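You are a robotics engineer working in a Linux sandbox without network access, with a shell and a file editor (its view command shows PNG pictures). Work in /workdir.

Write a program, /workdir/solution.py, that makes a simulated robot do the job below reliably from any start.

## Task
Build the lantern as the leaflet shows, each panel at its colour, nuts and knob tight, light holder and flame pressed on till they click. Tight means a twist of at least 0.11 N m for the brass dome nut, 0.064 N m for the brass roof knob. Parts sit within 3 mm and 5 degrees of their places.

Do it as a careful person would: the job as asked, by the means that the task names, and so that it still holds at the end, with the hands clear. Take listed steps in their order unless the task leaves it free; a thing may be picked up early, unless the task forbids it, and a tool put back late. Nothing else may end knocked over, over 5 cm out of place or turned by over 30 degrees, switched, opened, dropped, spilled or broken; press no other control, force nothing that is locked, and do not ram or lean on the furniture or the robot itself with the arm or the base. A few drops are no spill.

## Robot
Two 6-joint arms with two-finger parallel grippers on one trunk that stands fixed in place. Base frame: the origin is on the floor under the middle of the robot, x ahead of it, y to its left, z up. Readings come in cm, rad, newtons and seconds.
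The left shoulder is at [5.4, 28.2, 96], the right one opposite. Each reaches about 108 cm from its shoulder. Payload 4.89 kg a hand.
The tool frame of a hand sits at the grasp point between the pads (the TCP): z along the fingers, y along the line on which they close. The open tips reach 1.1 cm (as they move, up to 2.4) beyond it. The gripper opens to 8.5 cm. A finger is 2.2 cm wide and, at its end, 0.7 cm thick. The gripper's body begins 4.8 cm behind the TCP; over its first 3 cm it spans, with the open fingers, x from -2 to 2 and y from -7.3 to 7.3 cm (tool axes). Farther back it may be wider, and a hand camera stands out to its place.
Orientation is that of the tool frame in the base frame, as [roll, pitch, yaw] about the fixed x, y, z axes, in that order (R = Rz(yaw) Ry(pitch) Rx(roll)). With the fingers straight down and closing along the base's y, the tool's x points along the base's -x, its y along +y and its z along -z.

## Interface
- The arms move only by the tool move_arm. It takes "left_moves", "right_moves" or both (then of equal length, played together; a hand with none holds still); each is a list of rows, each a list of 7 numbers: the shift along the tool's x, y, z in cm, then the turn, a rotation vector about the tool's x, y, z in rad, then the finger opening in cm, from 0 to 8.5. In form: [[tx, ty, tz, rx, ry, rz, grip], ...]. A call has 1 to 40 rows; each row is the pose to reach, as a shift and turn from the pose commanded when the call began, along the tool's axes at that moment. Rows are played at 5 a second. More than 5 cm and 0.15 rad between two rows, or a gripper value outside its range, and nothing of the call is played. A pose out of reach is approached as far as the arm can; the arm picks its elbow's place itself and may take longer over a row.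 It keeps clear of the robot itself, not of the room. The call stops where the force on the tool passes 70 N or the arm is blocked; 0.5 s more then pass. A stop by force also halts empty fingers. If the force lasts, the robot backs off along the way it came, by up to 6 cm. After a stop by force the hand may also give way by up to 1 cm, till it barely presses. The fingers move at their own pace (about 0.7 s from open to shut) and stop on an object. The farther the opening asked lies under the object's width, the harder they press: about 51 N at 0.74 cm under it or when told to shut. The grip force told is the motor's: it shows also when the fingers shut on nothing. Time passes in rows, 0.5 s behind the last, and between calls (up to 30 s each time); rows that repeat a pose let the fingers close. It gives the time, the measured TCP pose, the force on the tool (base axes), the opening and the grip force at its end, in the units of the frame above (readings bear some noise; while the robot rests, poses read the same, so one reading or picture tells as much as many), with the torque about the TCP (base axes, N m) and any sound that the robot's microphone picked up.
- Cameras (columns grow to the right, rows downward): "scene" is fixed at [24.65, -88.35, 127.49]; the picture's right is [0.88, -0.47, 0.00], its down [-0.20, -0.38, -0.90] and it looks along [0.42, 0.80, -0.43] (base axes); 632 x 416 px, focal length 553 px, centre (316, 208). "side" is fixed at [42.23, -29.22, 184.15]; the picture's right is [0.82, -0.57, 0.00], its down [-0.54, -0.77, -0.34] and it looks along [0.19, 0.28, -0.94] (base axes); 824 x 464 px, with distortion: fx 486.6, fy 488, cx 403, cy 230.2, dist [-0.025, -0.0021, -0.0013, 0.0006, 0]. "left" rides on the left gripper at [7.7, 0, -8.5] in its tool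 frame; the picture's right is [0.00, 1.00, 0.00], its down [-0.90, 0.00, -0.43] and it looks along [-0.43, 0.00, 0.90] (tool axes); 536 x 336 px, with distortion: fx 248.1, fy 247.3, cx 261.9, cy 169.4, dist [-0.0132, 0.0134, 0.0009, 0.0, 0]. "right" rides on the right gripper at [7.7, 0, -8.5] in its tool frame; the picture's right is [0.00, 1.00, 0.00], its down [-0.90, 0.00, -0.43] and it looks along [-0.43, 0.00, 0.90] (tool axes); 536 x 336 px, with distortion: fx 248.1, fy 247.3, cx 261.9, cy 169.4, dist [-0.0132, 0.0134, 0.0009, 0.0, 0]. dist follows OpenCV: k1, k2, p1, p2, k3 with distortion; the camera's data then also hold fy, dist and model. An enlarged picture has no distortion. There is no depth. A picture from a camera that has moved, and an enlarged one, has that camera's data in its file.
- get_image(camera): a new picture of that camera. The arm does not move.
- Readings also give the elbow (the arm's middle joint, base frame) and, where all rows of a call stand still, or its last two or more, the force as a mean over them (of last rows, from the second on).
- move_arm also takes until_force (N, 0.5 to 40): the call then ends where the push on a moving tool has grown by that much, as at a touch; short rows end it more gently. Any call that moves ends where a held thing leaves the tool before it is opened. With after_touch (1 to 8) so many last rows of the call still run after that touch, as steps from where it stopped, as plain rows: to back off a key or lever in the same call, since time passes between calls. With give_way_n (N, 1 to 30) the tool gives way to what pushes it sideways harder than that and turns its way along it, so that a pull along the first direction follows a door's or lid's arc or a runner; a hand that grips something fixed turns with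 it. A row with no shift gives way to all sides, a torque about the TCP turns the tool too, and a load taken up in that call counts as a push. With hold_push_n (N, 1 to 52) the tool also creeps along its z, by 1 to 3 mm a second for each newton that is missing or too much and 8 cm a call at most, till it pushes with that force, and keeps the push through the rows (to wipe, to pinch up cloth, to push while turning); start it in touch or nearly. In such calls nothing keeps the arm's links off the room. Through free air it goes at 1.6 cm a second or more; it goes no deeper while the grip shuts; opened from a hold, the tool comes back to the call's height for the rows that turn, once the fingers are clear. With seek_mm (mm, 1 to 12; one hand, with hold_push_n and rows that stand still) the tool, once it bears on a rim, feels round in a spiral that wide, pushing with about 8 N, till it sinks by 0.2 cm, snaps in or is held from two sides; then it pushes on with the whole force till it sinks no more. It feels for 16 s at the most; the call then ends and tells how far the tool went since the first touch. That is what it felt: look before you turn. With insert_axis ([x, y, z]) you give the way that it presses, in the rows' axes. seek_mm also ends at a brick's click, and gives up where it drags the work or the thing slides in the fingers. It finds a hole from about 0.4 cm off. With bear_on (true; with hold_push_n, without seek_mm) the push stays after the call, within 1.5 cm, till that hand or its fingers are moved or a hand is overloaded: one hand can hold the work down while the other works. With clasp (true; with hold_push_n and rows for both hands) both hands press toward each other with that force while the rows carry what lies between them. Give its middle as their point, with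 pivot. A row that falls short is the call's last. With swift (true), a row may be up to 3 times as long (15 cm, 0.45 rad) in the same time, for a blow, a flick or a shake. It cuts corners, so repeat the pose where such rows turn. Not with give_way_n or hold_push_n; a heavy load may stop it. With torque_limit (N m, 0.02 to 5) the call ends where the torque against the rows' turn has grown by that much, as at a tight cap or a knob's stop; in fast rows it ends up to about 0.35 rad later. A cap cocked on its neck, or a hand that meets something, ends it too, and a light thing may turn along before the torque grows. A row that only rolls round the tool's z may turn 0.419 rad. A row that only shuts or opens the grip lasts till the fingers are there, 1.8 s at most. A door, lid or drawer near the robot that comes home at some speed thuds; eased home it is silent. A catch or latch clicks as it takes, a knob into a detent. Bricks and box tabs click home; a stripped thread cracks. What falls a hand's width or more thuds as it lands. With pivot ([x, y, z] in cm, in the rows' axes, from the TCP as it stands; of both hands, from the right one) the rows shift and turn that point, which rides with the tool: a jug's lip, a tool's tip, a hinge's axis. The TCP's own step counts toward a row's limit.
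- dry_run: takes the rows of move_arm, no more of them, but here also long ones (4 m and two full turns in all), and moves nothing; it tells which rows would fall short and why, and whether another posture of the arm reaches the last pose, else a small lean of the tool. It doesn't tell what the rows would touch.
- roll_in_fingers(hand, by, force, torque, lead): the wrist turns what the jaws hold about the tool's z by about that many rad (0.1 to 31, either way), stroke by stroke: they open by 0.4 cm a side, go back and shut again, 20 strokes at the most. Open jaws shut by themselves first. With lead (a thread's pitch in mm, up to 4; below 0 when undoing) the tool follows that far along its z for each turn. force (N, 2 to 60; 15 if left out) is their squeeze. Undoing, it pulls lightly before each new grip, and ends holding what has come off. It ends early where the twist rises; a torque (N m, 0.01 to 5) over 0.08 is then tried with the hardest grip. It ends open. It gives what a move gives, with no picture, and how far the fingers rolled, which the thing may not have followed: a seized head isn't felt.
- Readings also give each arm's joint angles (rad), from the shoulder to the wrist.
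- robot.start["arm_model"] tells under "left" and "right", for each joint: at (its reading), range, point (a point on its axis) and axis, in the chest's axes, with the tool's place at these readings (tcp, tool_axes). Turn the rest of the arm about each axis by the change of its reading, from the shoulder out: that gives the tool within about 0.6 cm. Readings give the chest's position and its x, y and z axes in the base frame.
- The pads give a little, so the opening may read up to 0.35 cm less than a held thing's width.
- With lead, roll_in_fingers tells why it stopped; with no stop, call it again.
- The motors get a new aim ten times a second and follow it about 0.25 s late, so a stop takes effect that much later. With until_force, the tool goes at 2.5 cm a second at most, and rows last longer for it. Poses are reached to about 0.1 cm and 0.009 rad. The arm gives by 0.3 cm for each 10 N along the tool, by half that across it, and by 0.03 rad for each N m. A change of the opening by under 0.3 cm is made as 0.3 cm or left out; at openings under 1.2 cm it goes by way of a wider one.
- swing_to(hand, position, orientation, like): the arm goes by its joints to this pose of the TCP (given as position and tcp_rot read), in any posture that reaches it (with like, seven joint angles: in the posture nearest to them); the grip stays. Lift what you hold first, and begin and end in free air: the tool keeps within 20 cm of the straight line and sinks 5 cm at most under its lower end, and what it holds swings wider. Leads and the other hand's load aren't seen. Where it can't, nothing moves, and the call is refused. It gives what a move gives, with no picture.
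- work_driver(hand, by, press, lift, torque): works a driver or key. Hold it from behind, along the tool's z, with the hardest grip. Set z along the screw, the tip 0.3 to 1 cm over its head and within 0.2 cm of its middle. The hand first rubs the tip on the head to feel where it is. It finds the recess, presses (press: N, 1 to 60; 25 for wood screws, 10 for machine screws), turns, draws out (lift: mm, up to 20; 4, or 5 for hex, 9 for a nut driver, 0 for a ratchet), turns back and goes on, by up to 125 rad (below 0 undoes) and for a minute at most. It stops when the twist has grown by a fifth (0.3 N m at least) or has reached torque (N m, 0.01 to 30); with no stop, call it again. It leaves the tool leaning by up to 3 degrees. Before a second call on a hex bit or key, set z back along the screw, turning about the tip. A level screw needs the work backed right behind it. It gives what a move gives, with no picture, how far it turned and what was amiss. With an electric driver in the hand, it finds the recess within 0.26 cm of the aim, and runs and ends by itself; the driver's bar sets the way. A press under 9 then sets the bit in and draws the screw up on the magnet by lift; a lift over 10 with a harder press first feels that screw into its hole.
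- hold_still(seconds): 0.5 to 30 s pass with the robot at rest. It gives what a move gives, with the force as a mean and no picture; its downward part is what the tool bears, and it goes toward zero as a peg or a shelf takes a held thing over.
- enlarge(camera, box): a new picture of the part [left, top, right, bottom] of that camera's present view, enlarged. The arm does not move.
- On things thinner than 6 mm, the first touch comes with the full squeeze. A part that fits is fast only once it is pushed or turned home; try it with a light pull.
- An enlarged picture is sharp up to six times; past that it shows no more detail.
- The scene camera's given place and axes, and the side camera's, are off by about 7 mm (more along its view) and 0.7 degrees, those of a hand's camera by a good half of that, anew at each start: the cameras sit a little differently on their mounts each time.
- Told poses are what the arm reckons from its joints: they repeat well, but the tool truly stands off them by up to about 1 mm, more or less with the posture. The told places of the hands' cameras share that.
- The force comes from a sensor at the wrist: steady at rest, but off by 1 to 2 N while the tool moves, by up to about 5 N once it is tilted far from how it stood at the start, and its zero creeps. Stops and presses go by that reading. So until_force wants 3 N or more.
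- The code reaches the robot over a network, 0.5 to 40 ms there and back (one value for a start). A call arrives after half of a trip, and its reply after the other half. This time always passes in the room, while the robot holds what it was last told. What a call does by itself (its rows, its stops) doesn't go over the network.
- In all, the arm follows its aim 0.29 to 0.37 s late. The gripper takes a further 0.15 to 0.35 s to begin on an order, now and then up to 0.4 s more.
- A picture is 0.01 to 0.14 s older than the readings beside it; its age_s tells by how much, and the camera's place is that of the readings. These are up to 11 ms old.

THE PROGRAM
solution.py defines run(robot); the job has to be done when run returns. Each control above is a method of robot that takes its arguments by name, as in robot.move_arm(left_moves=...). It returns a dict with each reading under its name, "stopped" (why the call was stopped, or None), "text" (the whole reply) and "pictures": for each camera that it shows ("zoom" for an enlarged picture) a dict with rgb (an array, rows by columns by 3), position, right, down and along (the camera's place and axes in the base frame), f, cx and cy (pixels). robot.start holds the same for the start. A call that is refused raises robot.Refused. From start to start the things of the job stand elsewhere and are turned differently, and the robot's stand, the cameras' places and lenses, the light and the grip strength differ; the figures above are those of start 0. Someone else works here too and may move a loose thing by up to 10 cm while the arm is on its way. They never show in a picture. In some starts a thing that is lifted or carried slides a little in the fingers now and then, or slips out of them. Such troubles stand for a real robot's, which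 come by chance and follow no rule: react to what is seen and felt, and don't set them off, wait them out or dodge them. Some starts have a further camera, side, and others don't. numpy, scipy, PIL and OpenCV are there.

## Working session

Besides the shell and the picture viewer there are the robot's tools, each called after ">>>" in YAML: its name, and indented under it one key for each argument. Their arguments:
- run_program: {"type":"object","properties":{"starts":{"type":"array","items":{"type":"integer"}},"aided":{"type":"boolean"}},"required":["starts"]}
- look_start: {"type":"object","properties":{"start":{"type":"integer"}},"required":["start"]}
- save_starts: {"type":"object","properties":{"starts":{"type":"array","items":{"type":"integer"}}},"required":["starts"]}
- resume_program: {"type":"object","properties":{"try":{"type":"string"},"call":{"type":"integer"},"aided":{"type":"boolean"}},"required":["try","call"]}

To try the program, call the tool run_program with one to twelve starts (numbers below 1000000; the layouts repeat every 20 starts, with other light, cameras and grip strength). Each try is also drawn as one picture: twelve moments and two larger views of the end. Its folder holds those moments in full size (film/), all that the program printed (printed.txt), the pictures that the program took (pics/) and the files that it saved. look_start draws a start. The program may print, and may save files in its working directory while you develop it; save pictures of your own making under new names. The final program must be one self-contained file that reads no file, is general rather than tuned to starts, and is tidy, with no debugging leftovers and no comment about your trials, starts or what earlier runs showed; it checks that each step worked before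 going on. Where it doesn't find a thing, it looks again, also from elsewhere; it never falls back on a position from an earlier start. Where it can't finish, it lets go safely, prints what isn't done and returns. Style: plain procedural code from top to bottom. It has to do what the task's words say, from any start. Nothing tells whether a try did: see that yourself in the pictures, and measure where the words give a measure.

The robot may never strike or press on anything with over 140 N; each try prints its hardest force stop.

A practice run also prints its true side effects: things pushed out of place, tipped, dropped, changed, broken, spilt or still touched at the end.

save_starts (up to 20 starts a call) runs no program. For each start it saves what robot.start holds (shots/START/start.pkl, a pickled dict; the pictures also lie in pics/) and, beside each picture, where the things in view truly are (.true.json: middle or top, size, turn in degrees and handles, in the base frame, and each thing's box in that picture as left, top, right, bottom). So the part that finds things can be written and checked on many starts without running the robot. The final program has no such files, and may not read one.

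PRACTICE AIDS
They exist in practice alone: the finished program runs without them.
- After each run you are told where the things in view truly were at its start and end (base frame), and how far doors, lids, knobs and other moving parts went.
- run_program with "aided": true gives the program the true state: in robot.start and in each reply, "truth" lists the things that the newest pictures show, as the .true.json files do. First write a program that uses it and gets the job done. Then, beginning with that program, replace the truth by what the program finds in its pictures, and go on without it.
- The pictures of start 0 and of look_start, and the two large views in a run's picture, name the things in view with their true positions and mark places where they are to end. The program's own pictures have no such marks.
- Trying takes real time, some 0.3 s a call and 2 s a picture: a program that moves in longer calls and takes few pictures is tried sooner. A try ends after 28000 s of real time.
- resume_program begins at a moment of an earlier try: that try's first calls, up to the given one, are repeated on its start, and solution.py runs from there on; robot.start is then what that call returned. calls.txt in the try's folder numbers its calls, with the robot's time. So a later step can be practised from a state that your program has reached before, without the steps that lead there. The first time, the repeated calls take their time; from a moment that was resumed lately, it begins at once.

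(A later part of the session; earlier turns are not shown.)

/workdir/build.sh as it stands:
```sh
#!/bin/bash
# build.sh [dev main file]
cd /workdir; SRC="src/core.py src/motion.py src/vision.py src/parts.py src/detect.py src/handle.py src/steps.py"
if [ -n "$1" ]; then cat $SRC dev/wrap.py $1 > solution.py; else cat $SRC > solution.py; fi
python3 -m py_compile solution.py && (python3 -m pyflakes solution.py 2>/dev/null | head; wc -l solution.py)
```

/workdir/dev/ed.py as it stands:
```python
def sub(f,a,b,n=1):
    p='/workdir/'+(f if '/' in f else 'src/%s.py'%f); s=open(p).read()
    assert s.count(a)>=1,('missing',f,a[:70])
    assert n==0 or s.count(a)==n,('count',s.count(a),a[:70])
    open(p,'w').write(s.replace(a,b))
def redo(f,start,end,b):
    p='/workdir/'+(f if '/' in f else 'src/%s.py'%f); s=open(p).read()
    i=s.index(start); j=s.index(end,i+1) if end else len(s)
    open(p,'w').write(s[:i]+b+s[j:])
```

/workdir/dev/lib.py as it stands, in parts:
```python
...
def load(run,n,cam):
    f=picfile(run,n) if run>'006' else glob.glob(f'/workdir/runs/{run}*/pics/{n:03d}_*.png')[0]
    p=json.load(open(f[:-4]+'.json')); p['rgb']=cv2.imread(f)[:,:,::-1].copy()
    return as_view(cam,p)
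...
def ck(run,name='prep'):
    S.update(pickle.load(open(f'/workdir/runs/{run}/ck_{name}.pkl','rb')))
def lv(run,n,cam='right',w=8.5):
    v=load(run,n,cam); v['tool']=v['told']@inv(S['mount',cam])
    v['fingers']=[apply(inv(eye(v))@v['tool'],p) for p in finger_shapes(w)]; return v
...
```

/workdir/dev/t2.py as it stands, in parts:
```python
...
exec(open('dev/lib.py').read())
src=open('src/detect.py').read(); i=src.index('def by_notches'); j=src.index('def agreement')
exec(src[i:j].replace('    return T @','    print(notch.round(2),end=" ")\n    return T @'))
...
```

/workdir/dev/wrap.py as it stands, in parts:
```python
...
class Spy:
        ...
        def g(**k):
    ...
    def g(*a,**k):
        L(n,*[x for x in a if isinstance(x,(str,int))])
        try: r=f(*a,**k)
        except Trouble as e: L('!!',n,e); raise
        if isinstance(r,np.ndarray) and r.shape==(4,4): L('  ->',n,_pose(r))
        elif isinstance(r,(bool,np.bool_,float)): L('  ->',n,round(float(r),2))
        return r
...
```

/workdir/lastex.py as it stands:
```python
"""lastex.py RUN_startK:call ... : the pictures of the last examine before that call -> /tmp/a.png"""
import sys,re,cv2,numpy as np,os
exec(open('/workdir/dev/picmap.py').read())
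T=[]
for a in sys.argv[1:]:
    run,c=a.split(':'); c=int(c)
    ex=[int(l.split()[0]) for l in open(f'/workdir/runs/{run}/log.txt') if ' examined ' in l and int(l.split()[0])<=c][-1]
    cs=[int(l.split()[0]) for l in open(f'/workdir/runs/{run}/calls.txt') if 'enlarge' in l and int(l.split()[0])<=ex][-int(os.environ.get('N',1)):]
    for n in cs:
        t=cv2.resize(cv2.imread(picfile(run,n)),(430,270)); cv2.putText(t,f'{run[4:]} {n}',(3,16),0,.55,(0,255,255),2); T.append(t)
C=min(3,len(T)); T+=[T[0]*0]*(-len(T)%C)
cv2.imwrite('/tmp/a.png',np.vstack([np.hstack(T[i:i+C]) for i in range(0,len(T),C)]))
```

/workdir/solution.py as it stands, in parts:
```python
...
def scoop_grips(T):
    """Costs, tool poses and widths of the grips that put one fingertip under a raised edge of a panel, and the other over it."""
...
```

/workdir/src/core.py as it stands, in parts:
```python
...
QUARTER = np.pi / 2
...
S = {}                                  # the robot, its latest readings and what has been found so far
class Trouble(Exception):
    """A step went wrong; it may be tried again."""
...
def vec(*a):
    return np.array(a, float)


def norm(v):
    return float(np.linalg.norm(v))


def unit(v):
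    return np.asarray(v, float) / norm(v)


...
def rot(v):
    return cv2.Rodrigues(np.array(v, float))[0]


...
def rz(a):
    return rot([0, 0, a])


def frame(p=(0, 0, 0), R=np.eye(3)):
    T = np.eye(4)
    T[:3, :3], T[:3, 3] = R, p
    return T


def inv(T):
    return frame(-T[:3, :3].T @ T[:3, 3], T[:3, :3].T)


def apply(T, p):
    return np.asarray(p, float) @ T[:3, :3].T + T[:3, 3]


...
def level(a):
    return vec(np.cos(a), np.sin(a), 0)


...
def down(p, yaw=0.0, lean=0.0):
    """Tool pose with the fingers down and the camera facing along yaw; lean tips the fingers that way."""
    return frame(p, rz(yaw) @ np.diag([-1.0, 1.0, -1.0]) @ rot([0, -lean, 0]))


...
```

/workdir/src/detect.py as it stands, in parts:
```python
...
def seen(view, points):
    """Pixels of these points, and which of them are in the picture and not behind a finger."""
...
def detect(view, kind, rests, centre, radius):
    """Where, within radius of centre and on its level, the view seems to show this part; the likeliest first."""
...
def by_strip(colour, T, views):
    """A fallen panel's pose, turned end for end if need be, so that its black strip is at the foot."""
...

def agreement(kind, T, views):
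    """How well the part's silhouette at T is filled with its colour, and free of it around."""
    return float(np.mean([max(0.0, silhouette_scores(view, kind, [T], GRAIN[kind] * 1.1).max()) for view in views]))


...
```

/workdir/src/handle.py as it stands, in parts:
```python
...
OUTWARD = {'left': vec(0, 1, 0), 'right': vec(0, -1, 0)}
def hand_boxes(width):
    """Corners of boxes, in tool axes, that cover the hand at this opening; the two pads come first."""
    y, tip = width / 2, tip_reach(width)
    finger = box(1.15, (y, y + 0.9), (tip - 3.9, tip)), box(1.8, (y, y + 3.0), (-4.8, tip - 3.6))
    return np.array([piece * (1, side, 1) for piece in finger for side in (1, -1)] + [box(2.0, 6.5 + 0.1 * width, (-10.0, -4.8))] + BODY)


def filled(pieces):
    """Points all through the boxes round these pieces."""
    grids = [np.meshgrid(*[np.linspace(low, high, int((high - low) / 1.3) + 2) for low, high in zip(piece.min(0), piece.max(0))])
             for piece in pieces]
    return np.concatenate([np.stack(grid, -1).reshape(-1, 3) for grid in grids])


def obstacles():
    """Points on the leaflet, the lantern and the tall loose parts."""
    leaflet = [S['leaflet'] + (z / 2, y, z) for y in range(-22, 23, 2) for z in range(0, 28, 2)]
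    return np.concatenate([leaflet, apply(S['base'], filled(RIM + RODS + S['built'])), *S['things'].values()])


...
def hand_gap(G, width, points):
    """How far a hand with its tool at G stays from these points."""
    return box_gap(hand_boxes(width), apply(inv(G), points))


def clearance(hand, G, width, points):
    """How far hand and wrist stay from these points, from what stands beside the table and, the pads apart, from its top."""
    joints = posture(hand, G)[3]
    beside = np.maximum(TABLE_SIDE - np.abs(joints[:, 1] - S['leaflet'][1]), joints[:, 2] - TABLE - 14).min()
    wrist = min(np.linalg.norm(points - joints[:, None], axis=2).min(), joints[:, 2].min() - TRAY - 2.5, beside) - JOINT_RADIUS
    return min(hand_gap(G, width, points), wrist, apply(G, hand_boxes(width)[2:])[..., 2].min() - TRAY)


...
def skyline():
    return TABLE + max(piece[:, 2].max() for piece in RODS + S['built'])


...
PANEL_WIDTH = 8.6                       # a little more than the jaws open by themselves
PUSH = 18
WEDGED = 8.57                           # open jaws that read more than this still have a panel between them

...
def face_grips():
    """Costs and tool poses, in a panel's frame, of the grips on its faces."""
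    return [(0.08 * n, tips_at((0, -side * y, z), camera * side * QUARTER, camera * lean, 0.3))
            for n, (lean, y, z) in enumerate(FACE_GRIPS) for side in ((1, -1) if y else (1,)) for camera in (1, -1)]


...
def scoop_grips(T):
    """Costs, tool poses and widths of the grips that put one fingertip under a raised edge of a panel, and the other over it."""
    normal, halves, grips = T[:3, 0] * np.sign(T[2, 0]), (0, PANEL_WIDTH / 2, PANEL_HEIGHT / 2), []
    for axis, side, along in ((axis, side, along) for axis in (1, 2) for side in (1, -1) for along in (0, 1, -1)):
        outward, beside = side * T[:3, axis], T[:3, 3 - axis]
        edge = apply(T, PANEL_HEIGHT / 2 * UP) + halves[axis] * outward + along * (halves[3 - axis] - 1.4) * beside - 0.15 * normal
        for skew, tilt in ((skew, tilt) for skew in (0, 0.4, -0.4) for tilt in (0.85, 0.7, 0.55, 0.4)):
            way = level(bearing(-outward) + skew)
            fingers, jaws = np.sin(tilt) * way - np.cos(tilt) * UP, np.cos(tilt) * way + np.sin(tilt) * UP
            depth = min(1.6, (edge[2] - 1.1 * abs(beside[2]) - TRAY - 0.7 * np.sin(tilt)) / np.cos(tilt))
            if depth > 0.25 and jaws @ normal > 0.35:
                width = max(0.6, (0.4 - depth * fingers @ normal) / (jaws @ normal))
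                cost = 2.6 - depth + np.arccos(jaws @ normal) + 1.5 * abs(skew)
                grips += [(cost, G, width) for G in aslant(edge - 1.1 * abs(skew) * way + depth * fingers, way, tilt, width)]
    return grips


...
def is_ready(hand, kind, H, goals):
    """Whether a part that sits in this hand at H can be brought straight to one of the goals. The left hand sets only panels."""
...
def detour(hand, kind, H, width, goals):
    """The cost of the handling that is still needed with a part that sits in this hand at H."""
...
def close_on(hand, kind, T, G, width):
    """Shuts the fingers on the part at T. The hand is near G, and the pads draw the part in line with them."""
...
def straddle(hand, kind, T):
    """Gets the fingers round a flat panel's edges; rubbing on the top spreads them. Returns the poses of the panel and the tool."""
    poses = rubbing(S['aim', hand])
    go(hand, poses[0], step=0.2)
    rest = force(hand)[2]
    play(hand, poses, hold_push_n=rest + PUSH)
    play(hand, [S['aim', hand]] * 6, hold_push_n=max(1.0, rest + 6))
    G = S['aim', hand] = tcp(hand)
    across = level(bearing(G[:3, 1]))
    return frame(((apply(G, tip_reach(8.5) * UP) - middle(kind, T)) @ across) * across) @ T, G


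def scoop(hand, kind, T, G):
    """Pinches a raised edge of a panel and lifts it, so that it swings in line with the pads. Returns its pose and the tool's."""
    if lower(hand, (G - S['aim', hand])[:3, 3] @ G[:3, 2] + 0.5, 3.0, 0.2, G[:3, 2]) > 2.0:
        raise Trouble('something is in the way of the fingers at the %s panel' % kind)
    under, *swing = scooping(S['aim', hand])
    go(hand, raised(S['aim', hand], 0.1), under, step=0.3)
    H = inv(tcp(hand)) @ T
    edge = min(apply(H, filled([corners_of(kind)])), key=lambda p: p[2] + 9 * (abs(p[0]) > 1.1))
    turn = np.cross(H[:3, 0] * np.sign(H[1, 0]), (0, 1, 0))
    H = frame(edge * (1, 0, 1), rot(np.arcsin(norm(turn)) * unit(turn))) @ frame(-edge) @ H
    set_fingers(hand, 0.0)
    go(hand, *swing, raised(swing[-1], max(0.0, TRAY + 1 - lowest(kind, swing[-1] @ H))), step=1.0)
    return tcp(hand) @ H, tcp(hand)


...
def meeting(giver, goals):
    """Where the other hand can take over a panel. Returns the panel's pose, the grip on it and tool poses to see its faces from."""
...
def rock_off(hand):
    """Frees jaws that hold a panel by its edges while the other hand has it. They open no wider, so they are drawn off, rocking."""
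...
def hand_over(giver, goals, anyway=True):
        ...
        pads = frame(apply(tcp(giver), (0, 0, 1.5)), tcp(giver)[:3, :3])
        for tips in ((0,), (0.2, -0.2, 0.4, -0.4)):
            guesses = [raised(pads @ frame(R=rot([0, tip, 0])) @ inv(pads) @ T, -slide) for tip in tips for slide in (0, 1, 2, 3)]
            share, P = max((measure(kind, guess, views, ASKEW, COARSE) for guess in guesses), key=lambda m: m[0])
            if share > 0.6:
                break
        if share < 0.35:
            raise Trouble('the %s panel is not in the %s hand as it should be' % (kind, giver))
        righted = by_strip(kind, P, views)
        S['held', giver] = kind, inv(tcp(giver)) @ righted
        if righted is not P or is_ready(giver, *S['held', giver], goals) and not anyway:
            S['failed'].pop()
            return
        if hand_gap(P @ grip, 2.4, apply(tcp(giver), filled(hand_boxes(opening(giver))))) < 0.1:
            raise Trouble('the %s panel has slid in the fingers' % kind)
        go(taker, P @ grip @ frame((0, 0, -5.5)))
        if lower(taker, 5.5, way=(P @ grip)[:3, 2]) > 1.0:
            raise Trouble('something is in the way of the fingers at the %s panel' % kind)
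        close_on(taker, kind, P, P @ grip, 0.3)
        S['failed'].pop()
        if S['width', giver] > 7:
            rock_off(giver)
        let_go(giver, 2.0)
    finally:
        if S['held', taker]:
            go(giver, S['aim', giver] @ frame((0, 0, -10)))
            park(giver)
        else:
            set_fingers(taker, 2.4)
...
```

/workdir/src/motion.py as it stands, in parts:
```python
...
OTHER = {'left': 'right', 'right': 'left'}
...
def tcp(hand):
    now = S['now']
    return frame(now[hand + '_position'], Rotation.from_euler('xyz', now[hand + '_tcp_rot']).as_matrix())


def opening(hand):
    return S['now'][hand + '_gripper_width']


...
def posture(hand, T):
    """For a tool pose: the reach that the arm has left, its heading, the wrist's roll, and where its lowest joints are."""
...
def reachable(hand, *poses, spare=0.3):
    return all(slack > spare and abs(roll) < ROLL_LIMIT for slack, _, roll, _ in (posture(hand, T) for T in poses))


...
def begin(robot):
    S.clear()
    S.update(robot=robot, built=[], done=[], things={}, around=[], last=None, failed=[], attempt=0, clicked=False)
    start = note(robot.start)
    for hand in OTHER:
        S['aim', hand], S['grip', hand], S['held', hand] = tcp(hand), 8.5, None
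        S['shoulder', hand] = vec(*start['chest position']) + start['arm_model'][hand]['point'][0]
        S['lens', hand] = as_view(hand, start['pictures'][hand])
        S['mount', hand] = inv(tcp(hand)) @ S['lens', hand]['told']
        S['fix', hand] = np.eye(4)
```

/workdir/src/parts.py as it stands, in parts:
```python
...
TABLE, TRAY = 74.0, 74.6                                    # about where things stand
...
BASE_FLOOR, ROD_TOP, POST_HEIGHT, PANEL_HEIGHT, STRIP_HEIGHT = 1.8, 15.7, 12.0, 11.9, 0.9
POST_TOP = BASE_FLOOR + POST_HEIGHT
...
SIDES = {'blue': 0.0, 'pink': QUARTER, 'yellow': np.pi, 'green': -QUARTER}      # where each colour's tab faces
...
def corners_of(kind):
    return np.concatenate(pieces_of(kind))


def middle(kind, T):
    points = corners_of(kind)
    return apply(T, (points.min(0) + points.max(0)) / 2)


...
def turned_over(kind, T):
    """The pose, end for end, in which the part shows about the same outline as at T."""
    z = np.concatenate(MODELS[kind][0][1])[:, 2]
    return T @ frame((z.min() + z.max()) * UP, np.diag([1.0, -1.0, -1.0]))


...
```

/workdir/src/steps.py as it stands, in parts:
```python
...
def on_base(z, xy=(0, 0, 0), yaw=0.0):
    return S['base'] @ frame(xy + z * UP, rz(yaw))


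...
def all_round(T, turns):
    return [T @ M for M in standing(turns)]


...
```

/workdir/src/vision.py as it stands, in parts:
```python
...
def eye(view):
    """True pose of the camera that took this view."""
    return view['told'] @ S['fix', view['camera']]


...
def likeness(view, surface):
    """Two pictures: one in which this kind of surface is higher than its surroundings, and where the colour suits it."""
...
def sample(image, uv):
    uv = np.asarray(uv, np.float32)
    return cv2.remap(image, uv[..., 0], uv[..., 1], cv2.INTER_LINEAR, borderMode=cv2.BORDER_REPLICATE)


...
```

```bash
cd /workdir && cat dev/ed.py; cat > /tmp/e1.py <<'E'
exec(open('/workdir/dev/ed.py').read())
sub('src/detect.py','''def agreement(kind, T, views):''','''def by_near_end(colour, T, views):
    """A held panel's pose, turned end for end if the end toward the camera belies it: at the foot, the strip parts face and rim."""
    for P, is_foot in ((T, False), (turned_over(colour, T), True)):
        gaps = []
        for view in views:
            x, _, z = apply(inv(P), eye(view)[:3, 3])
            uv, valid = seen(view, apply(P, [[(np.copysign(0.15, x), y / 2, h / 10) for y in range(-7, 8)] for h in range(98, 136)]))
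            if abs(x) > 3 and z > PANEL_HEIGHT and valid.all(0).sum() > 3:
                suits = sample(likeness(view, colour)[1], uv)[:, valid.all(0)]
                gaps += list((np.minimum(np.maximum.accumulate(suits), np.maximum.accumulate(suits[::-1])[::-1]) - suits).sum(0) / 10)
        if gaps and (np.median(gaps) > 0.4) != is_foot:
            return turned_over(colour, T)
    return T


def agreement(kind, T, views):''')
sub('src/handle.py','''        righted = by_strip(kind, P, views)
        S['held', giver] = kind, inv(tcp(giver)) @ righted
''','''        righted = by_near_end(kind, P, views)
        H = inv(tcp(giver)) @ righted
        S['held', giver] = kind, H if S['width', giver] > 7 else in_line(H, middle(kind, H))
''')
sub('src/handle.py','''    edge = min(apply(H, filled([corners_of(kind)])), key=lambda p: p[2] + 9 * (abs(p[0]) > 1.1))
    turn = np.cross(H[:3, 0] * np.sign(H[1, 0]), (0, 1, 0))
    H = frame(edge * (1, 0, 1), rot(np.arcsin(norm(turn)) * unit(turn))) @ frame(-edge) @ H
''','''    H = in_line(H, min(apply(H, filled([corners_of(kind)])), key=lambda p: p[2] + 9 * (abs(p[0]) > 1.1)))
''')
sub('src/handle.py','''def scoop(hand, kind, T, G):''','''def in_line(H, p):
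    """A panel's pose H in the tool's frame, once the pads have swung it about p into their plane."""
    turn = np.cross(H[:3, 0] * np.sign(H[1, 0]), (0, 1, 0))
    return frame(p * (1, 0, 1), rot(np.arcsin(norm(turn)) * unit(turn))) @ frame(-p) @ H


def scoop(hand, kind, T, G):''')
E
python3 /tmp/e1.py; grep -n "^def by_strip" src/*.py
cat > dev/meettest.py <<'E'
import os,time
os.environ['PARTS']='core motion vision parts detect handle steps'
exec(open('dev/lib.py').read())
def holds():
    for name,lean,pts in (('top',0,[(y,11.9) for y in(-2.9,0,2.9)]),('foot',np.pi,[(y,0) for y in(-2.9,0,2.9)]),('side',QUARTER,[(4.3,z) for z in(1.4,6,10.5)])):
        for y,z in pts:
            for skew in (0,.4,-.4):
                for cam in (1,-1):
                    a=lean+skew; d=vec(0,-np.sin(a),-np.cos(a)); tip=vec(0,y,z)+2.2*d
                    R=np.c_[np.cross((cam,0,0),d),(cam,0,0),d]
                    yield (name,y,z,skew,cam),inv(frame(tip-2.36*d,R))
if __name__=='__main__':
  for run in sys.argv[2:]:
    ck(run,'post3'); a=SIDES['yellow']; goals=all_round(on_base(POST_TOP+.4,5*level(a),a),2)
    giver=sys.argv[1]; bad=[]; t=time.time(); n=0
    for key,H in holds():
        S['held',giver]='yellow',H; S['held',OTHER[giver]]=None; S['now'][giver+'_gripper_width']=.3; S['failed']=[]; n+=1
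        try: meeting(giver,goals)
        except Trouble: bad.append(key)
    print(run,S['base'][:3,3].round(0),len(bad),n,'%.1fs each'%((time.time()-t)/n),bad,flush=True)
E
timeout 550 python3 dev/meettest.py left 029_start81 &
timeout 550 python3 dev/meettest.py right 029_start81; wait
```

```text
def sub(f,a,b,n=1):
    p='/workdir/'+(f if '/' in f else 'src/%s.py'%f); s=open(p).read()
    assert s.count(a)>=1,('missing',f,a[:70])
    assert n==0 or s.count(a)==n,('count',s.count(a),a[:70])
    open(p,'w').write(s.replace(a,b))
def redo(f,start,end,b):
    p='/workdir/'+(f if '/' in f else 'src/%s.py'%f); s=open(p).read()
    i=s.index(start); j=s.index(end,i+1) if end else len(s)
    open(p,'w').write(s[:i]+b+s[j:])
src/detect.py:140:def by_strip(colour, T, views):Traceback (most recent call last):
  File "/workdir/dev/meettest.py", line 17, in <module>
    S['held',giver]='yellow',H; S['held',OTHER[giver]]=None; S['now'][giver+'_gripper_width']=.3; S['failed']=[]; n+=1
                                                             ~^^^^^^^
KeyError: 'now'
Traceback (most recent call last):
  File "/workdir/dev/meettest.py", line 17, in <module>
    S['held',giver]='yellow',H; S['held',OTHER[giver]]=None; S['now'][giver+'_gripper_width']=.3; S['failed']=[]; n+=1
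                                                             ~^^^^^^^
KeyError: 'now'
```

```bash
cd /workdir && grep -n "^def opening" -A3 src/*.py; sed -i "s/S\['now'\]\[giver+'_gripper_width'\]=.3/S['now']={giver+'_gripper_width':.3}/" dev/meettest.py
timeout 550 python3 dev/meettest.py left 029_start81 &
timeout 550 python3 dev/meettest.py right 029_start81; wait
```

```text
src/motion.py:20:def opening(hand):
src/motion.py-21-    return S['now'][hand + '_gripper_width']
src/motion.py-22-
src/motion.py-23-
029_start81 [ 81. -17.  74.] 0 54 0.3s each []
029_start81 [ 81. -17.  74.] 2 54 0.7s each [('foot', 0, 0, 0, 1), ('foot', 0, 0, 0, -1)]
```

```bash
cd /workdir && cat > /tmp/m.py <<'E'
__name__='x'
exec(open('dev/meettest.py').read())
ck('029_start81','post3'); a=SIDES['yellow']; goals=all_round(on_base(POST_TOP+.4,5*level(a),a),2); giver='left'; taker='right'; kind='yellow'
H=dict(holds())[('foot',0,0,0,1)]; S['held',giver]='yellow',H; S['held',taker]=None; S['now']={giver+'_gripper_width':.3}; S['failed']=[]
giving = apply(inv(H), filled(hand_boxes(opening(giver) + 0.5)))
for cost,G in face_grips(): print('%.2f %.2f'%(cost,detour(taker, kind, inv(G), 0.3, goals)),apply(G,(0,0,2.36)).round(1),'cos %.2f gap %.2f'%((H@G)[2,2],hand_gap(G,2.4,giving))) if G[0,1]>0 else 0
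E
python3 /tmp/m.py
```

```text
0.00 0.12 [0.  0.  7.9] cos -1.00 gap 5.70
0.08 0.11 [0.  1.2 8. ] cos -0.96 gap 5.46
0.08 0.13 [-0.  -1.2  8. ] cos -0.96 gap 5.46
0.16 0.10 [0.  2.3 8.1] cos -0.83 gap 5.25
0.16 0.14 [-0.  -2.3  8.1] cos -0.83 gap 5.25
0.24 0.12 [ 0.  -1.8  9. ] cos -1.00 gap 6.80
0.24 0.13 [0.  1.8 9. ] cos -1.00 gap 6.80
0.32 0.12 [0.  0.  9.8] cos -1.00 gap 7.60
0.40 3.50 [ 0.  -2.   5.5] cos -0.50 gap 2.71
0.40 3.50 [-0.   2.   5.5] cos -0.50 gap 2.71
0.48 3.50 [ 0.  -2.   5.5] cos -0.62 gap 2.87
0.48 3.50 [-0.   2.   5.5] cos -0.62 gap 2.87
0.56 3.50 [ 0.  -2.   5.5] cos -0.36 gap 2.56
0.56 3.50 [-0.   2.   5.5] cos -0.36 gap 2.56
0.64 3.50 [ 0. -2.  5.] cos -0.00 gap 1.85
0.64 3.50 [-0.  2.  5.] cos 0.00 gap 1.85
0.72 3.50 [ 0.  -2.   4.5] cos 0.50 gap 1.25
0.72 3.50 [-0.   2.   4.5] cos 0.50 gap 0.88
0.80 3.50 [ 0.  -1.5  3.6] cos 0.86 gap 0.00
0.80 3.50 [-0.   1.5  3.6] cos 0.86 gap 0.00
0.88 3.50 [ 0. -0.  4.] cos 1.00 gap 0.00
0.96 3.50 [ 0.  -0.   2.2] cos 1.00 gap 0.00
1.04 3.50 [ 0.  -1.5  8. ] cos -0.83 gap 5.31
1.04 3.50 [-0.   1.5  8. ] cos -0.83 gap 5.31
```

```bash
cd /workdir && P='!!|TRIAL|OFFBY|grip |meeting|DROPPED|GAVE|hand_over|set_down'; python3 lg.py 029_start80 590 700 "$P" | cut -c1-170; grep -m1 "> calibrate" runs/029_start80/log.txt; sed -n '/^def grooves/,/^def /p;/^def hover/,/^def /p;/^def all_round/,/^def /p' src/steps.py
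```

```text
 597 1224.8 grip left [79.04 11.62 77.21] z [-0.18 -0.62 -0.76] x [-0.96 0.28 -0.] w 0.9164873455827489 2.3164873455827486
 612 1260.0 TRIAL scoop l t 0.70 slope 0.10 hi 75.6 gap 2.3 d 0.6 tipz 74.55 F[-1. 1. -1.] | shut 0.51 F[-1. 0. 0.] | up 0.31 => OK w 0.31
 612 1260.0 hand_over left False
 612 1260.0 meeting [70.38 -0.02 95.05] takes [-0. 0.78 -0.62] gives [-0.44 -0.85 -0.29] tips [-0. -2.01 5.5] views 1
 623 1285.7 OFFBY [0.16 -0.56 0.24] rot [0.08 0.01 -0.]
 631 1303.5 hand_over right False
 631 1303.5 meeting [68.82 2. 95.94] takes [-0. -0.3 -0.96] gives [0.49 0.74 -0.46] tips [0. -1.2 8.01] views 2
 645 1333.3 OFFBY [-0.16 -0.13 0.22] rot [0. 0. -0.]
 652 1349.5 hand_over left False
 652 1349.5 meeting [70.49 0.89 95.35] takes [-0. 0. -1.] gives [0.46 -0.8 -0.37] tips [-0. -2.01 5.5] views 1
 662 1370.6 OFFBY [0.01 0.04 0.01] rot [0. -0. -0.]
 669 1388.1 hand_over right False
 669 1388.1 meeting [64.82 0.76 95.67] takes [0. 0. -1.] gives [0.47 0.81 -0.35] tips [0. -1.2 8.01] views 1
 679 1408.6 OFFBY [-0.18 -0.06 0.01] rot [-0. 0. -0.]
 687 1425.8 hand_over left False
 687 1425.8 meeting [70.49 0.89 95.35] takes [-0. 0. -1.] gives [0.46 -0.8 -0.38] tips [-0. -2.01 5.5] views 1
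 697 1447.3 OFFBY [-0.07 0.07 0.07] rot [0. -0.01 -0.]
  15   40.6   -> calibrate [ 74.19 -12.21  74.04] yaw -3.0 tilt 0.0
def all_round(T, turns):
    return [T @ M for M in standing(turns)]


def record(kind, T):
def hover(goals):
    """Brings the load to whichever of these poses, just over its seat, suits the hand best. Returns the tool's pose."""
    hand = carrier()
    kind, H = S['held', hand][0], check_hold(hand)
    G = handiest([raised(T @ inv(H), 2.5) for T in goals], opening(hand) + 1.2, hand)
    travel(hand, above(hand, G))
    if kind != 'frame' and not seems_unmoved(hand):
        if find_lantern() > 0.3:
            raise Trouble('the lantern has been moved')
        travel(hand, above(hand, G))
    G = bring(hand, raised(G, -2.5) @ H)
    if not is_ready(hand, *S['held', hand], goals):
        raise Trouble('the %s has slid in the fingers' % kind)
    short = lower(hand, 2.5)
    return raised(G, short + 0.4) if short > 0.2 else G


def enter(G, depth, push=3.0):
def grooves(hand, a):
    """The poses of a panel just over the grooves on the side that faces a. Each hand measures them for itself."""
    posts = refined(('post', post_place(a - QUARTER)), ('post', post_place(a + np.pi)), hand=hand)
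    ends = apply(posts[0], (0.85, 0, POST_HEIGHT)), apply(posts[1], (0, -0.85, POST_HEIGHT))
    return all_round(frame((ends[0] + ends[1]) / 2 + 0.4 * UP, rz(bearing(ends[0] - ends[1]) - QUARTER)), 2)


def put_panel(colour):
```

```bash
cd /workdir && cat > /tmp/e2.py <<'E'
exec(open('/workdir/dev/ed.py').read())
redo('src/handle.py','def meeting(giver, goals):','def rock_off(hand):','''def meetings(giver, grips):
    """Yields poses for a panel and grips on it for the other hand, the handiest first; the poorer grips come only at need."""
    kind, H = S['held', giver]
    swings = [np.zeros(3)] + [a * level(b) for a in (0.3, 0.6, 0.9) for b in np.arange(8) * np.pi / 4]
    places = [(0.03 * back + 0.04 * up, vec(S['leaflet'][0] - back, S['base'][1, 3] + 14.5, skyline() + up)) for back in (19, 23, 27) for up in (2, 5, 9)]
    for some in ([grip for grip in grips if low <= grip[0] < high] for low, high in ((0, 1.4), (1.4, 3.4), (3.4, 99))):
        for first in range(0, len(some), 4):
            options = []
            for (cost, grip), swing, yaw in product(some[first:first + 4], swings, np.arange(12) * np.pi / 6):
                P = frame(R=rot(swing)) @ down((0, 0, 0), yaw) @ inv(grip)
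                gives, takes = (P @ inv(H))[:3, 2], (P @ grip)[:3, 2]
                strain = 1.5 * norm(swing) + 2 * max(0, gives[2] + 0.4) + (gives - takes) @ OUTWARD[giver] - 0.3 * gives[0]
                options += [(cost + strain + extra, frame(p - middle(kind, P)) @ P, grip) for extra, p in places]
            yield from (option[1:] for option in sorted(options, key=lambda option: option[0]))


def meeting(giver, goals):
    """Where the other hand can take over a panel. Returns the panel's pose, the grip on it and tool poses to see its faces from."""
    (kind, H), taker, tall = S['held', giver], OTHER[giver], obstacles()
    giving = apply(inv(H), filled(hand_boxes(opening(giver) + 0.5)))
    grips = [(cost + detour(taker, kind, inv(G), 0.3, goals) + sum(norm(G - other) < 1.0 for other in S['failed']), G)
             for cost, G in face_grips() if (H @ G)[2, 2] > -0.6 and hand_gap(G, 2.4, giving) > 0.3]
    for P, grip in meetings(giver, sorted(grips, key=lambda grip: grip[0])):
        own, G = [P @ inv(H) @ frame((0, 0, -d)) for d in (0, 10)], P @ grip
        if not (reachable(giver, *own, spare=1.0) and reachable(taker, G, G @ frame((0, 0, -7)), spare=1.0)):
            continue
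        other = apply(P, giving)
        sights = [V for V in (G @ frame((0, 0, -7), rz(a)) for a in (QUARTER, -QUARTER))
                  if V[:3, 0] @ own[0][:3, 2] > -0.5 and reachable(taker, V) and abs(posture(taker, V)[2] - posture(taker, G)[2]) < 2
                  and clearance(taker, V, 2.4, other) > 1.5]
        if sights and min(clearance(giver, M, opening(giver), tall) for M in own) > 2 and min(clearance(taker, M, 2.4, tall) for M in [G] + sights) > 2:
            return P, grip, sights
    raise Trouble('the hands cannot meet to pass the %s panel' % kind)


''')
E
python3 /tmp/e2.py; head -12 src/core.py | grep import
cat > dev/chain.py <<'E'
"""follows the planned hand-overs from every kind of hold to a ready one"""
__name__='x'
exec(open('dev/meettest.py').read())
from itertools import product
from collections import Counter
colour=sys.argv[1]
for run in sys.argv[2:]:
    ck(run,'post3'); a=SIDES[colour]; goals=all_round(on_base(POST_TOP+.4,5*level(a),a),2); C=Counter(); t=time.time(); memo={}
    for (key,H0),h in product(holds(),('left','right')):
        if key[3]==.4 or h=='right' and key[4]<0: continue
        H=H0; path=h[0]; S['failed']=[]
        for n in range(6):
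            if n and is_ready(h,colour,H,goals): break
            S['held',h]=colour,H; S['held',OTHER[h]]=None; S['now']={h+'_gripper_width':.3}
            k=(h,H.round(2).tobytes())
            try: memo[k]=g=memo[k] if k in memo else meeting(h,goals)[1]
            except Trouble: path+=' CANNOT'; break
            H=inv(g); h=OTHER[h]; path+=' %s%.1f'%(h[0],np.arccos(np.clip(-g[2,2],-1,1)))
        C[path]+=1
    print(run,S['base'][:3,3].round(0),'%.0fs'%(time.time()-t),sorted(C.items(),key=lambda c:-len(c[0]))[:7],flush=True)
E
timeout 550 python3 dev/chain.py blue 029_start80 029_start72 029_start81 &
timeout 550 python3 dev/chain.py yellow 029_start81 029_start79 029_start80; wait
```

```text
import cv2
import numpy as np
from scipy.spatial.transform import Rotation
029_start80 [ 74. -12.  74.] 17s [('l r1.1 l0.3', 16), ('r l1.1 r0.0', 6), ('l r0.9 l0.3', 2), ('r l1.2 r0.3', 3), ('r l2.6 r0.6', 1), ('r l2.1 r0.3', 1), ('l r0.6', 6)]
029_start72 [ 77. -16.  74.] 15s [('r l3.1 r1.1 l2.6 r0.6', 3), ('l r1.1 l2.6 r0.6', 18), ('r l1.1 r0.0', 9), ('r l1.2 r0.0', 3), ('r l2.6 r0.6', 2), ('r l2.1 r0.3', 1), ('l r0.6', 6)]
029_start81 [ 81. -17.  74.] 35s [('l r1.1 l0.6', 20), ('r l1.1 r0.0', 6), ('l r0.9 l0.6', 2), ('r l1.2 r0.0', 3), ('l r1.2 l0.6', 2), ('r l2.6 r0.6', 1), ('r l2.1 r0.3', 1)]
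029_start81 [ 81. -17.  74.] 42s [('l r1.2 l3.1 r1.2 l3.1 r1.2 l3.1', 2), ('r l3.1 r1.2 l3.1 r1.2 l3.1 r1.2', 3), ('l r1.1 l2.6 r0.6', 20), ('l r0.9 l2.6 r0.6', 2), ('r l1.1 r0.0', 9), ('r l1.2 r0.0', 3), ('r l2.6 r0.6', 2)]
029_start79 [ 79. -13.  74.] 48s [('l r1.1 l0.3', 16), ('r l1.1 r0.0', 6), ('l r0.9 l0.3', 2), ('l r1.2 l0.3', 6), ('r l1.2 r0.0', 3), ('r l2.6 r0.6', 1), ('r l2.1 r0.3', 1)]
029_start80 [ 74. -12.  74.] 15s [('l r1.1 l0.0', 16), ('r l1.1 r0.0', 6), ('l r0.9 l0.0', 2), ('r l1.2 r0.3', 3), ('l r0.6', 6), ('r l0.6', 3), ('l r0.3', 4)]
```

```bash
cd /workdir && sed -i 's/^import cv2$/from itertools import product\n\nimport cv2/' src/core.py && head -14 src/core.py && P='examined|drag (blue|yel|pin)|move . \{.hold_push'; python3 lg.py 029_start76 536 916 "$P" | grep -v "q 0\.[0-6]" | cut -c1-130;  python3 lg.py 029_start77 686 863 "$P" | grep -v "q 0\.[0-6]" | cut -c1-130; N=1 python3 lastex.py 029_start76:570 029_start76:660 029_start76:714 029_start76:770 029_start76:860 029_start76:916 029_start77:720 029_start77:800 029_start77:863
```

```text
"""Builds the printed lantern. Lengths are in cm, angles in rad, poses are 4 x 4 matrices in the base frame."""
from itertools import product

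import cv2
import numpy as np
from scipy.spatial.transform import Rotation

QUARTER = np.pi / 2
UP = np.array([0.0, 0.0, 1.0])
S = {}                                  # the robot, its latest readings and what has been found so far


class Trouble(Exception):
    """A step went wrong; it may be tried again."""
 557 1084.9 examined yellow q 1.71 [88.69 25.46 77.31] yaw -112.9 tilt 102.2
 588 1146.0 examined yellow q 1.71 [89.34 26.13 77.16] yaw -113.5 tilt 101.6
 619 1213.7 examined yellow q 1.76 [92.5 24.81 77.05] yaw -103.9 tilt 103.0
 619 1213.7 drag yellow
 625 1231.5 move l {'hold_push_n': np.float64(7.4)} [98.93 28.3 77.97] F [-0.3 -0.1 5.8] w 2.0 | 
 645 1266.7 examined yellow q 1.77 [95.42 24.53 76.87] yaw -101.3 tilt 102.2
 678 1329.7 examined yellow q 1.78 [96.31 26.92 75.68] yaw -93.9 tilt 96.2
 711 1392.0 examined yellow q 1.78 [96.83 28.29 75.52] yaw -91.6 tilt 95.4
 711 1392.0 drag yellow
 724 1416.2 examined pink q 1.74 [78.06 26.44 74.74] yaw 164.0 tilt 0.0
 758 1492.7 examined pink q 1.88 [82.96 8.58 75.25] yaw 45.2 tilt 88.4
 791 1557.4 examined pink q 1.77 [82.97 7.6 75.3] yaw 49.9 tilt 88.6
 822 1617.7 examined pink q 1.81 [82.92 6.85 75.3] yaw 30.5 tilt 88.9
 822 1617.7 drag pink
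 827 1634.5 move l {'hold_push_n': np.float64(6.8)} [92.69 11.99 77.98] F [0.6 -2.2 6.9] w 1.96 | 
 847 1670.6 examined pink q 1.81 [83.77 9.48 75.29] yaw 40.8 tilt 88.6
 878 1730.7 examined pink q 1.81 [83.74 8.41 75.33] yaw 45.7 tilt 88.6
 911 1793.5 examined pink q 1.81 [83.69 7.5 75.34] yaw 40.7 tilt 88.7
 911 1793.5 drag pink
 916 1810.7 move l {'hold_push_n': np.float64(6.0)} [85.74 12.56 77.63] F [0.9 -1.2 5.] w 2.0 | 
 705 1416.1 examined yellow q 1.70 [83.49 9.46 74.89] yaw 48.5 tilt 86.9
 734 1472.8 examined yellow q 1.74 [83.22 9.22 74.96] yaw 32.3 tilt 86.6
 765 1532.8 examined yellow q 1.73 [83.23 8.76 74.98] yaw 49.4 tilt 87.3
 765 1532.8 drag yellow
 772 1556.5 move r {'hold_push_n': np.float64(5.2)} [88.24 2.96 77.74] F [-3.5 2.3 2.9] w 1.96 | 
 789 1585.3 examined yellow q 1.74 [83.17 6.89 74.93] yaw 43.5 tilt 87.0
 820 1643.0 examined yellow q 1.75 [83.11 6.24 74.94] yaw 47.4 tilt 87.3
 853 1704.2 examined yellow q 1.72 [82.96 5.04 74.91] yaw 46.6 tilt 86.9
 853 1704.2 drag yellow
 860 1727.9 move r {'hold_push_n': np.float64(5.5)} [85.02 -7.61 77.5] F [-2.1 4.5 5.4] w 2.0 | 
```

View /tmp/a.png

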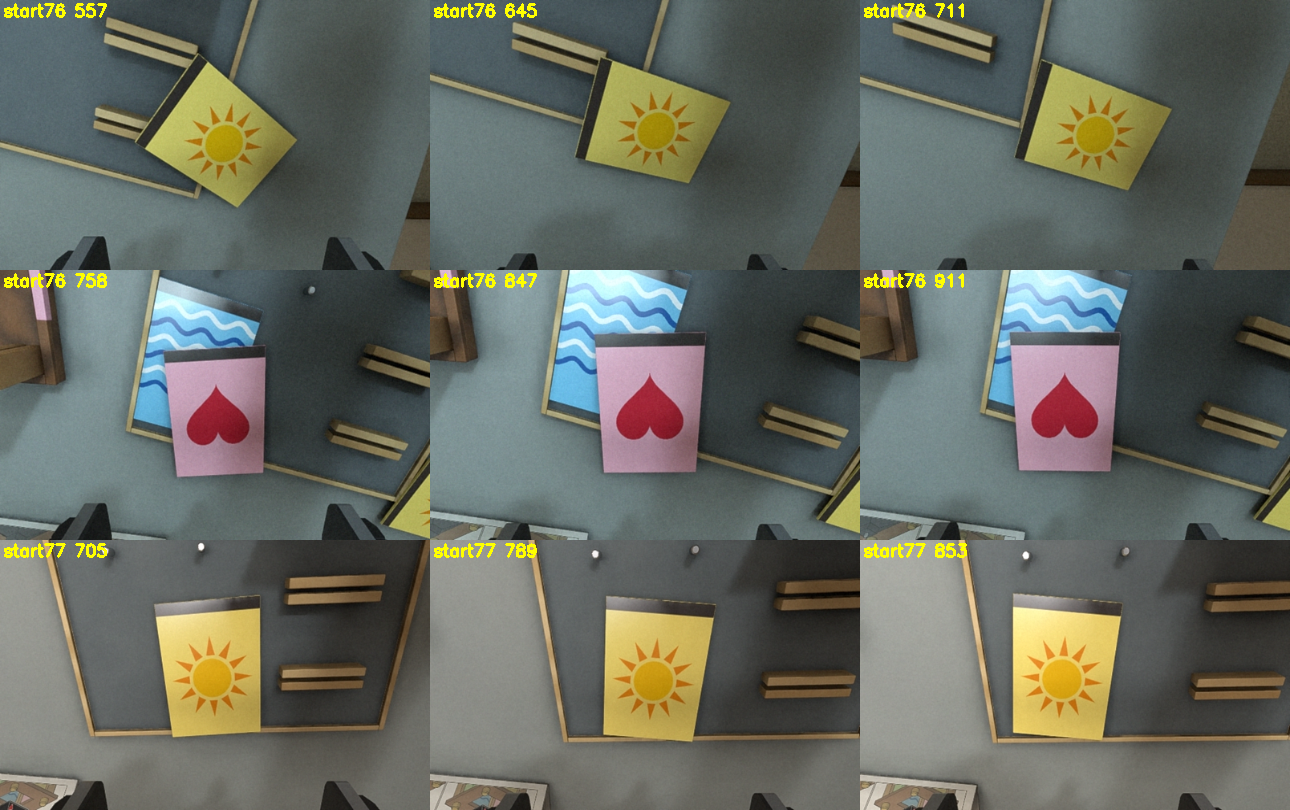

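```bash
cd /workdir && cat > /tmp/e3.py <<'E'
exec(open('/workdir/dev/ed.py').read())
sub('src/handle.py','''            depth = min(1.6, (edge[2] - 1.1 * abs(beside[2]) - TRAY - 0.7 * np.sin(tilt)) / np.cos(tilt))
            if depth > 0.25 and jaws @ normal > 0.35:
                width = max(0.6, (0.4 - depth * fingers @ normal) / (jaws @ normal))
                cost = 2.6 - depth + np.arccos(jaws @ normal) + 1.5 * abs(skew)
''','''            sure, depth = (min(1.6, (edge[2] - 1.1 * abs(beside[2]) - top - 0.7 * np.sin(tilt)) / np.cos(tilt)) for top in (TRAY, TABLE))
            if sure > 0.1 and jaws @ normal > 0.35:
                width = max(0.6, (0.4 - depth * fingers @ normal) / (jaws @ normal))
                cost = 2.6 - sure + np.arccos(jaws @ normal) + 1.5 * abs(skew)
''')
sub('src/handle.py','''0.5, 3.0, 0.2, G[:3, 2]) > 2.0:''','''0.5, 3.0, 0.2, G[:3, 2]) > 2.3:''')
sub('src/handle.py','''        close_on(taker, kind, P, P @ grip, 0.3)
        S['failed'].pop()
''','''        close_on(taker, kind, P, P @ grip, 0.3)
''')
sub('src/handle.py','''PUSH = 18
''','')
sub('src/handle.py','rest + PUSH','rest + 18')
E
python3 /tmp/e3.py; grep -n "S\['failed'\]" src/*.py | cut -c1-170; sed -n '/^def back_off/,/^def /p' src/steps.py; cat dev/m4.py
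```

```text
src/handle.py:329:                quality -= 0.1 * sum(norm(G[:3, 3] - middle(kind, T)) < size_of(kind) + 3 for G in S['failed'][1:])
src/handle.py:514:                + sum(norm(G - other) < 1.0 for other in S['failed']), hand, P, G, width)
src/handle.py:526:            total = cost + 0.4 * (1.4 - spare) + 0.7 - bare + 1.5 * max(0, 0.8 - free) + 2.0 * (bare < 0.05 and len(S['failed']) > 0)
src/handle.py:527:            if total < least and (free > 0.3 and bare > -0.25 * len(S['failed']) if width == PANEL_WIDTH else free > 0.05):
src/handle.py:601:            tried = sum(norm(apply(G, 2.4 * UP) - q - shift) < 2.5 for G in S['failed'])
src/handle.py:607:                S['failed'].append(frame(shift) @ G)
src/handle.py:624:        cost = sum(norm(apply(G, 2.4 * UP) - behind) < 1.5 for G in S['failed']) - min(space, 4) - 3 * way[0] * (p[0] < S['leaflet'][0] - 25)
src/handle.py:630:            S['failed'].append(G)
src/handle.py:658:    if short > deeper + max(0.0, -height) + min(0.15 + 0.15 * len(S['failed']), 0.7):
src/handle.py:669:    shift = (choice is None or (len(S['failed']) + 1) % (3 if fallen else 4) == 0) and not (kind in ('post', *SIDES) and T[2, 2] > 0.97)
src/handle.py:673:    S['failed'].append(G)
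src/handle.py:684:    S['failed'].pop()
src/handle.py:812:    grips = [(cost + detour(taker, kind, inv(G), 0.3, goals) + sum(norm(G - other) < 1.0 for other in S['failed']), G)
src/handle.py:849:    S['failed'].append(grip)
src/handle.py:871:            S['failed'].pop()
def back_off():
    """Opens empty fingers and lifts the hands. If both are empty, the lantern is measured anew, as it may have been pushed."""
    for hand in ('right', 'left'):
        if not S['held', hand] and S['grip', hand] < opening(hand) + 0.1:
            let_go(hand)
        go(hand, above(hand, S['aim', hand]))
    if 'leaflet' in S and not carrier():
        find_lantern()


def persist(step, *arguments):

NAMES='prep holder near light flame post0 post1 post2 post3 blue yellow pink green square frame nut0 nut1 nut2 nut3 roof knob'.split()
def job(first,last='knob',skip=(),most=900):
    for name,(_,step,*a) in list(zip(NAMES,JOB))[NAMES.index(first):NAMES.index(last)+1]:
        if name in skip: continue
        CAP[1]=S['now']['time']+most
        try: persist(globals()[step.__name__],*a)
        except (Trouble,StepUp) as e:
            print('GAVE UP',name,e); L('GAVE UP',name,e); CAP[1]=S['now']['time']+300
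            if name in('prep','post0','post1','post2','post3','frame'): break
            if name=='holder': skip=(*skip,'near','light','flame')
            if name=='light': skip=(*skip,'flame')
            if name=='roof': skip=(*skip,'knob')
            try: persist(stand_clear)
            except (Trouble,StepUp): break
        checkpoint(name)
    CAP[1]=1e9
    persist(stand_clear)
def main(robot):
    begin(robot)
    INJECT['rnd'].seed(int(np.asarray(robot.start['pictures']['scene']['rgb'],float).sum()))
    CAP[0]=6000
    job('prep','knob',most=1300)
```

```bash
cd /workdir && sed -i "s/S\['failed'\]/S['tried']/g; s/failed=\[\]/tried=[]/" src/*.py dev/*.py && grep -n "failed" src/*.py dev/wrap.py smoke.py | head; grep -n "INJECT" dev/wrap.py | head -5; cp -r src old/v29 2>/dev/null; ./build.sh dev/m4.py && timeout 550 python3 -u smoke.py 0.005 1 | tail -5; grep -c . /tmp/smoke/log.txt; grep -c "meeting" /tmp/smoke/log.txt
```

```text
111:INJECT={'p':{},'due':{},'rnd':random.Random(0),'n':{}}
114:    _close(hand,kind,*a); r=INJECT['rnd']; k='panel' if kind in SIDES else kind
115:    INJECT['due'][hand]=None
116:    if r.random()<INJECT['p'].get(k,0) and S['attempt']==0:
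117:        INJECT['due'][hand]=r.uniform(.8,3.) if r.random()<.3 else r.uniform(3,75); L('  will drop',kind,'after %.0f'%INJECT['due'][hand])
2213 solution.py
calls 876 cpu 6 real 6
766
0
```

```bash
cd /workdir && cat > /tmp/t.py <<'E'
exec(open('dev/hotest2.py').read().split("D=pickle")[0])
D=pickle.load(open('/tmp/ho_029.pkl','rb')); last=None
UPS={3,5,10,12,14,16,54,56,58,60,69,70,72,74,76,107,109,116,127,21,25}; bad=[]
for i,d in enumerate(D):
    if d['run']!=last: ck(d['run'],'post3'); last=d['run']
    V=[lv(d['run'],n,d['taker'],2.4) for n in d['cs']]
    if (by_near_end(d['kind'],d['P'],V) is not d['P'])!=(i in UPS): bad.append((i,round(d['sh'],2)))
print('wrong',bad,'of',len(D))
P=D[5]['P']; H=inv(V[-1]['tool'])@D[-1]['P']; print(in_line(H,middle('blue',H)).round(2))
T=frame((80,10,74.75),rot([0,1.5,0])); print(len(scoop_grips(T)),sorted(round(float(g[0]),2) for g in scoop_grips(T))[:4])
E
python3 /tmp/t.py; python3 -m pyflakes solution.py 2>/dev/null | head -5; timeout 200 python3 dev/chain.py blue 029_start72 | cut -c1-200
```

```text
wrong [] of 136
[[ 0.   -1.   -0.01 -0.07]
 [-1.    0.   -0.    0.  ]
 [ 0.    0.01 -1.   17.29]
 [ 0.    0.    0.    1.  ]]
120 [2.77, 2.77, 2.77, 2.77]
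029_start72 [ 77. -16.  74.] 18s [('r l3.1 r1.1 l2.6 r0.6', 3), ('l r1.1 l2.6 r0.6', 18), ('r l1.1 r0.0', 9), ('r l1.2 r0.0', 3), ('r l2.6 r0.6', 2), ('r l2.1 r0.3', 1), ('l r0.6', 6)]
```

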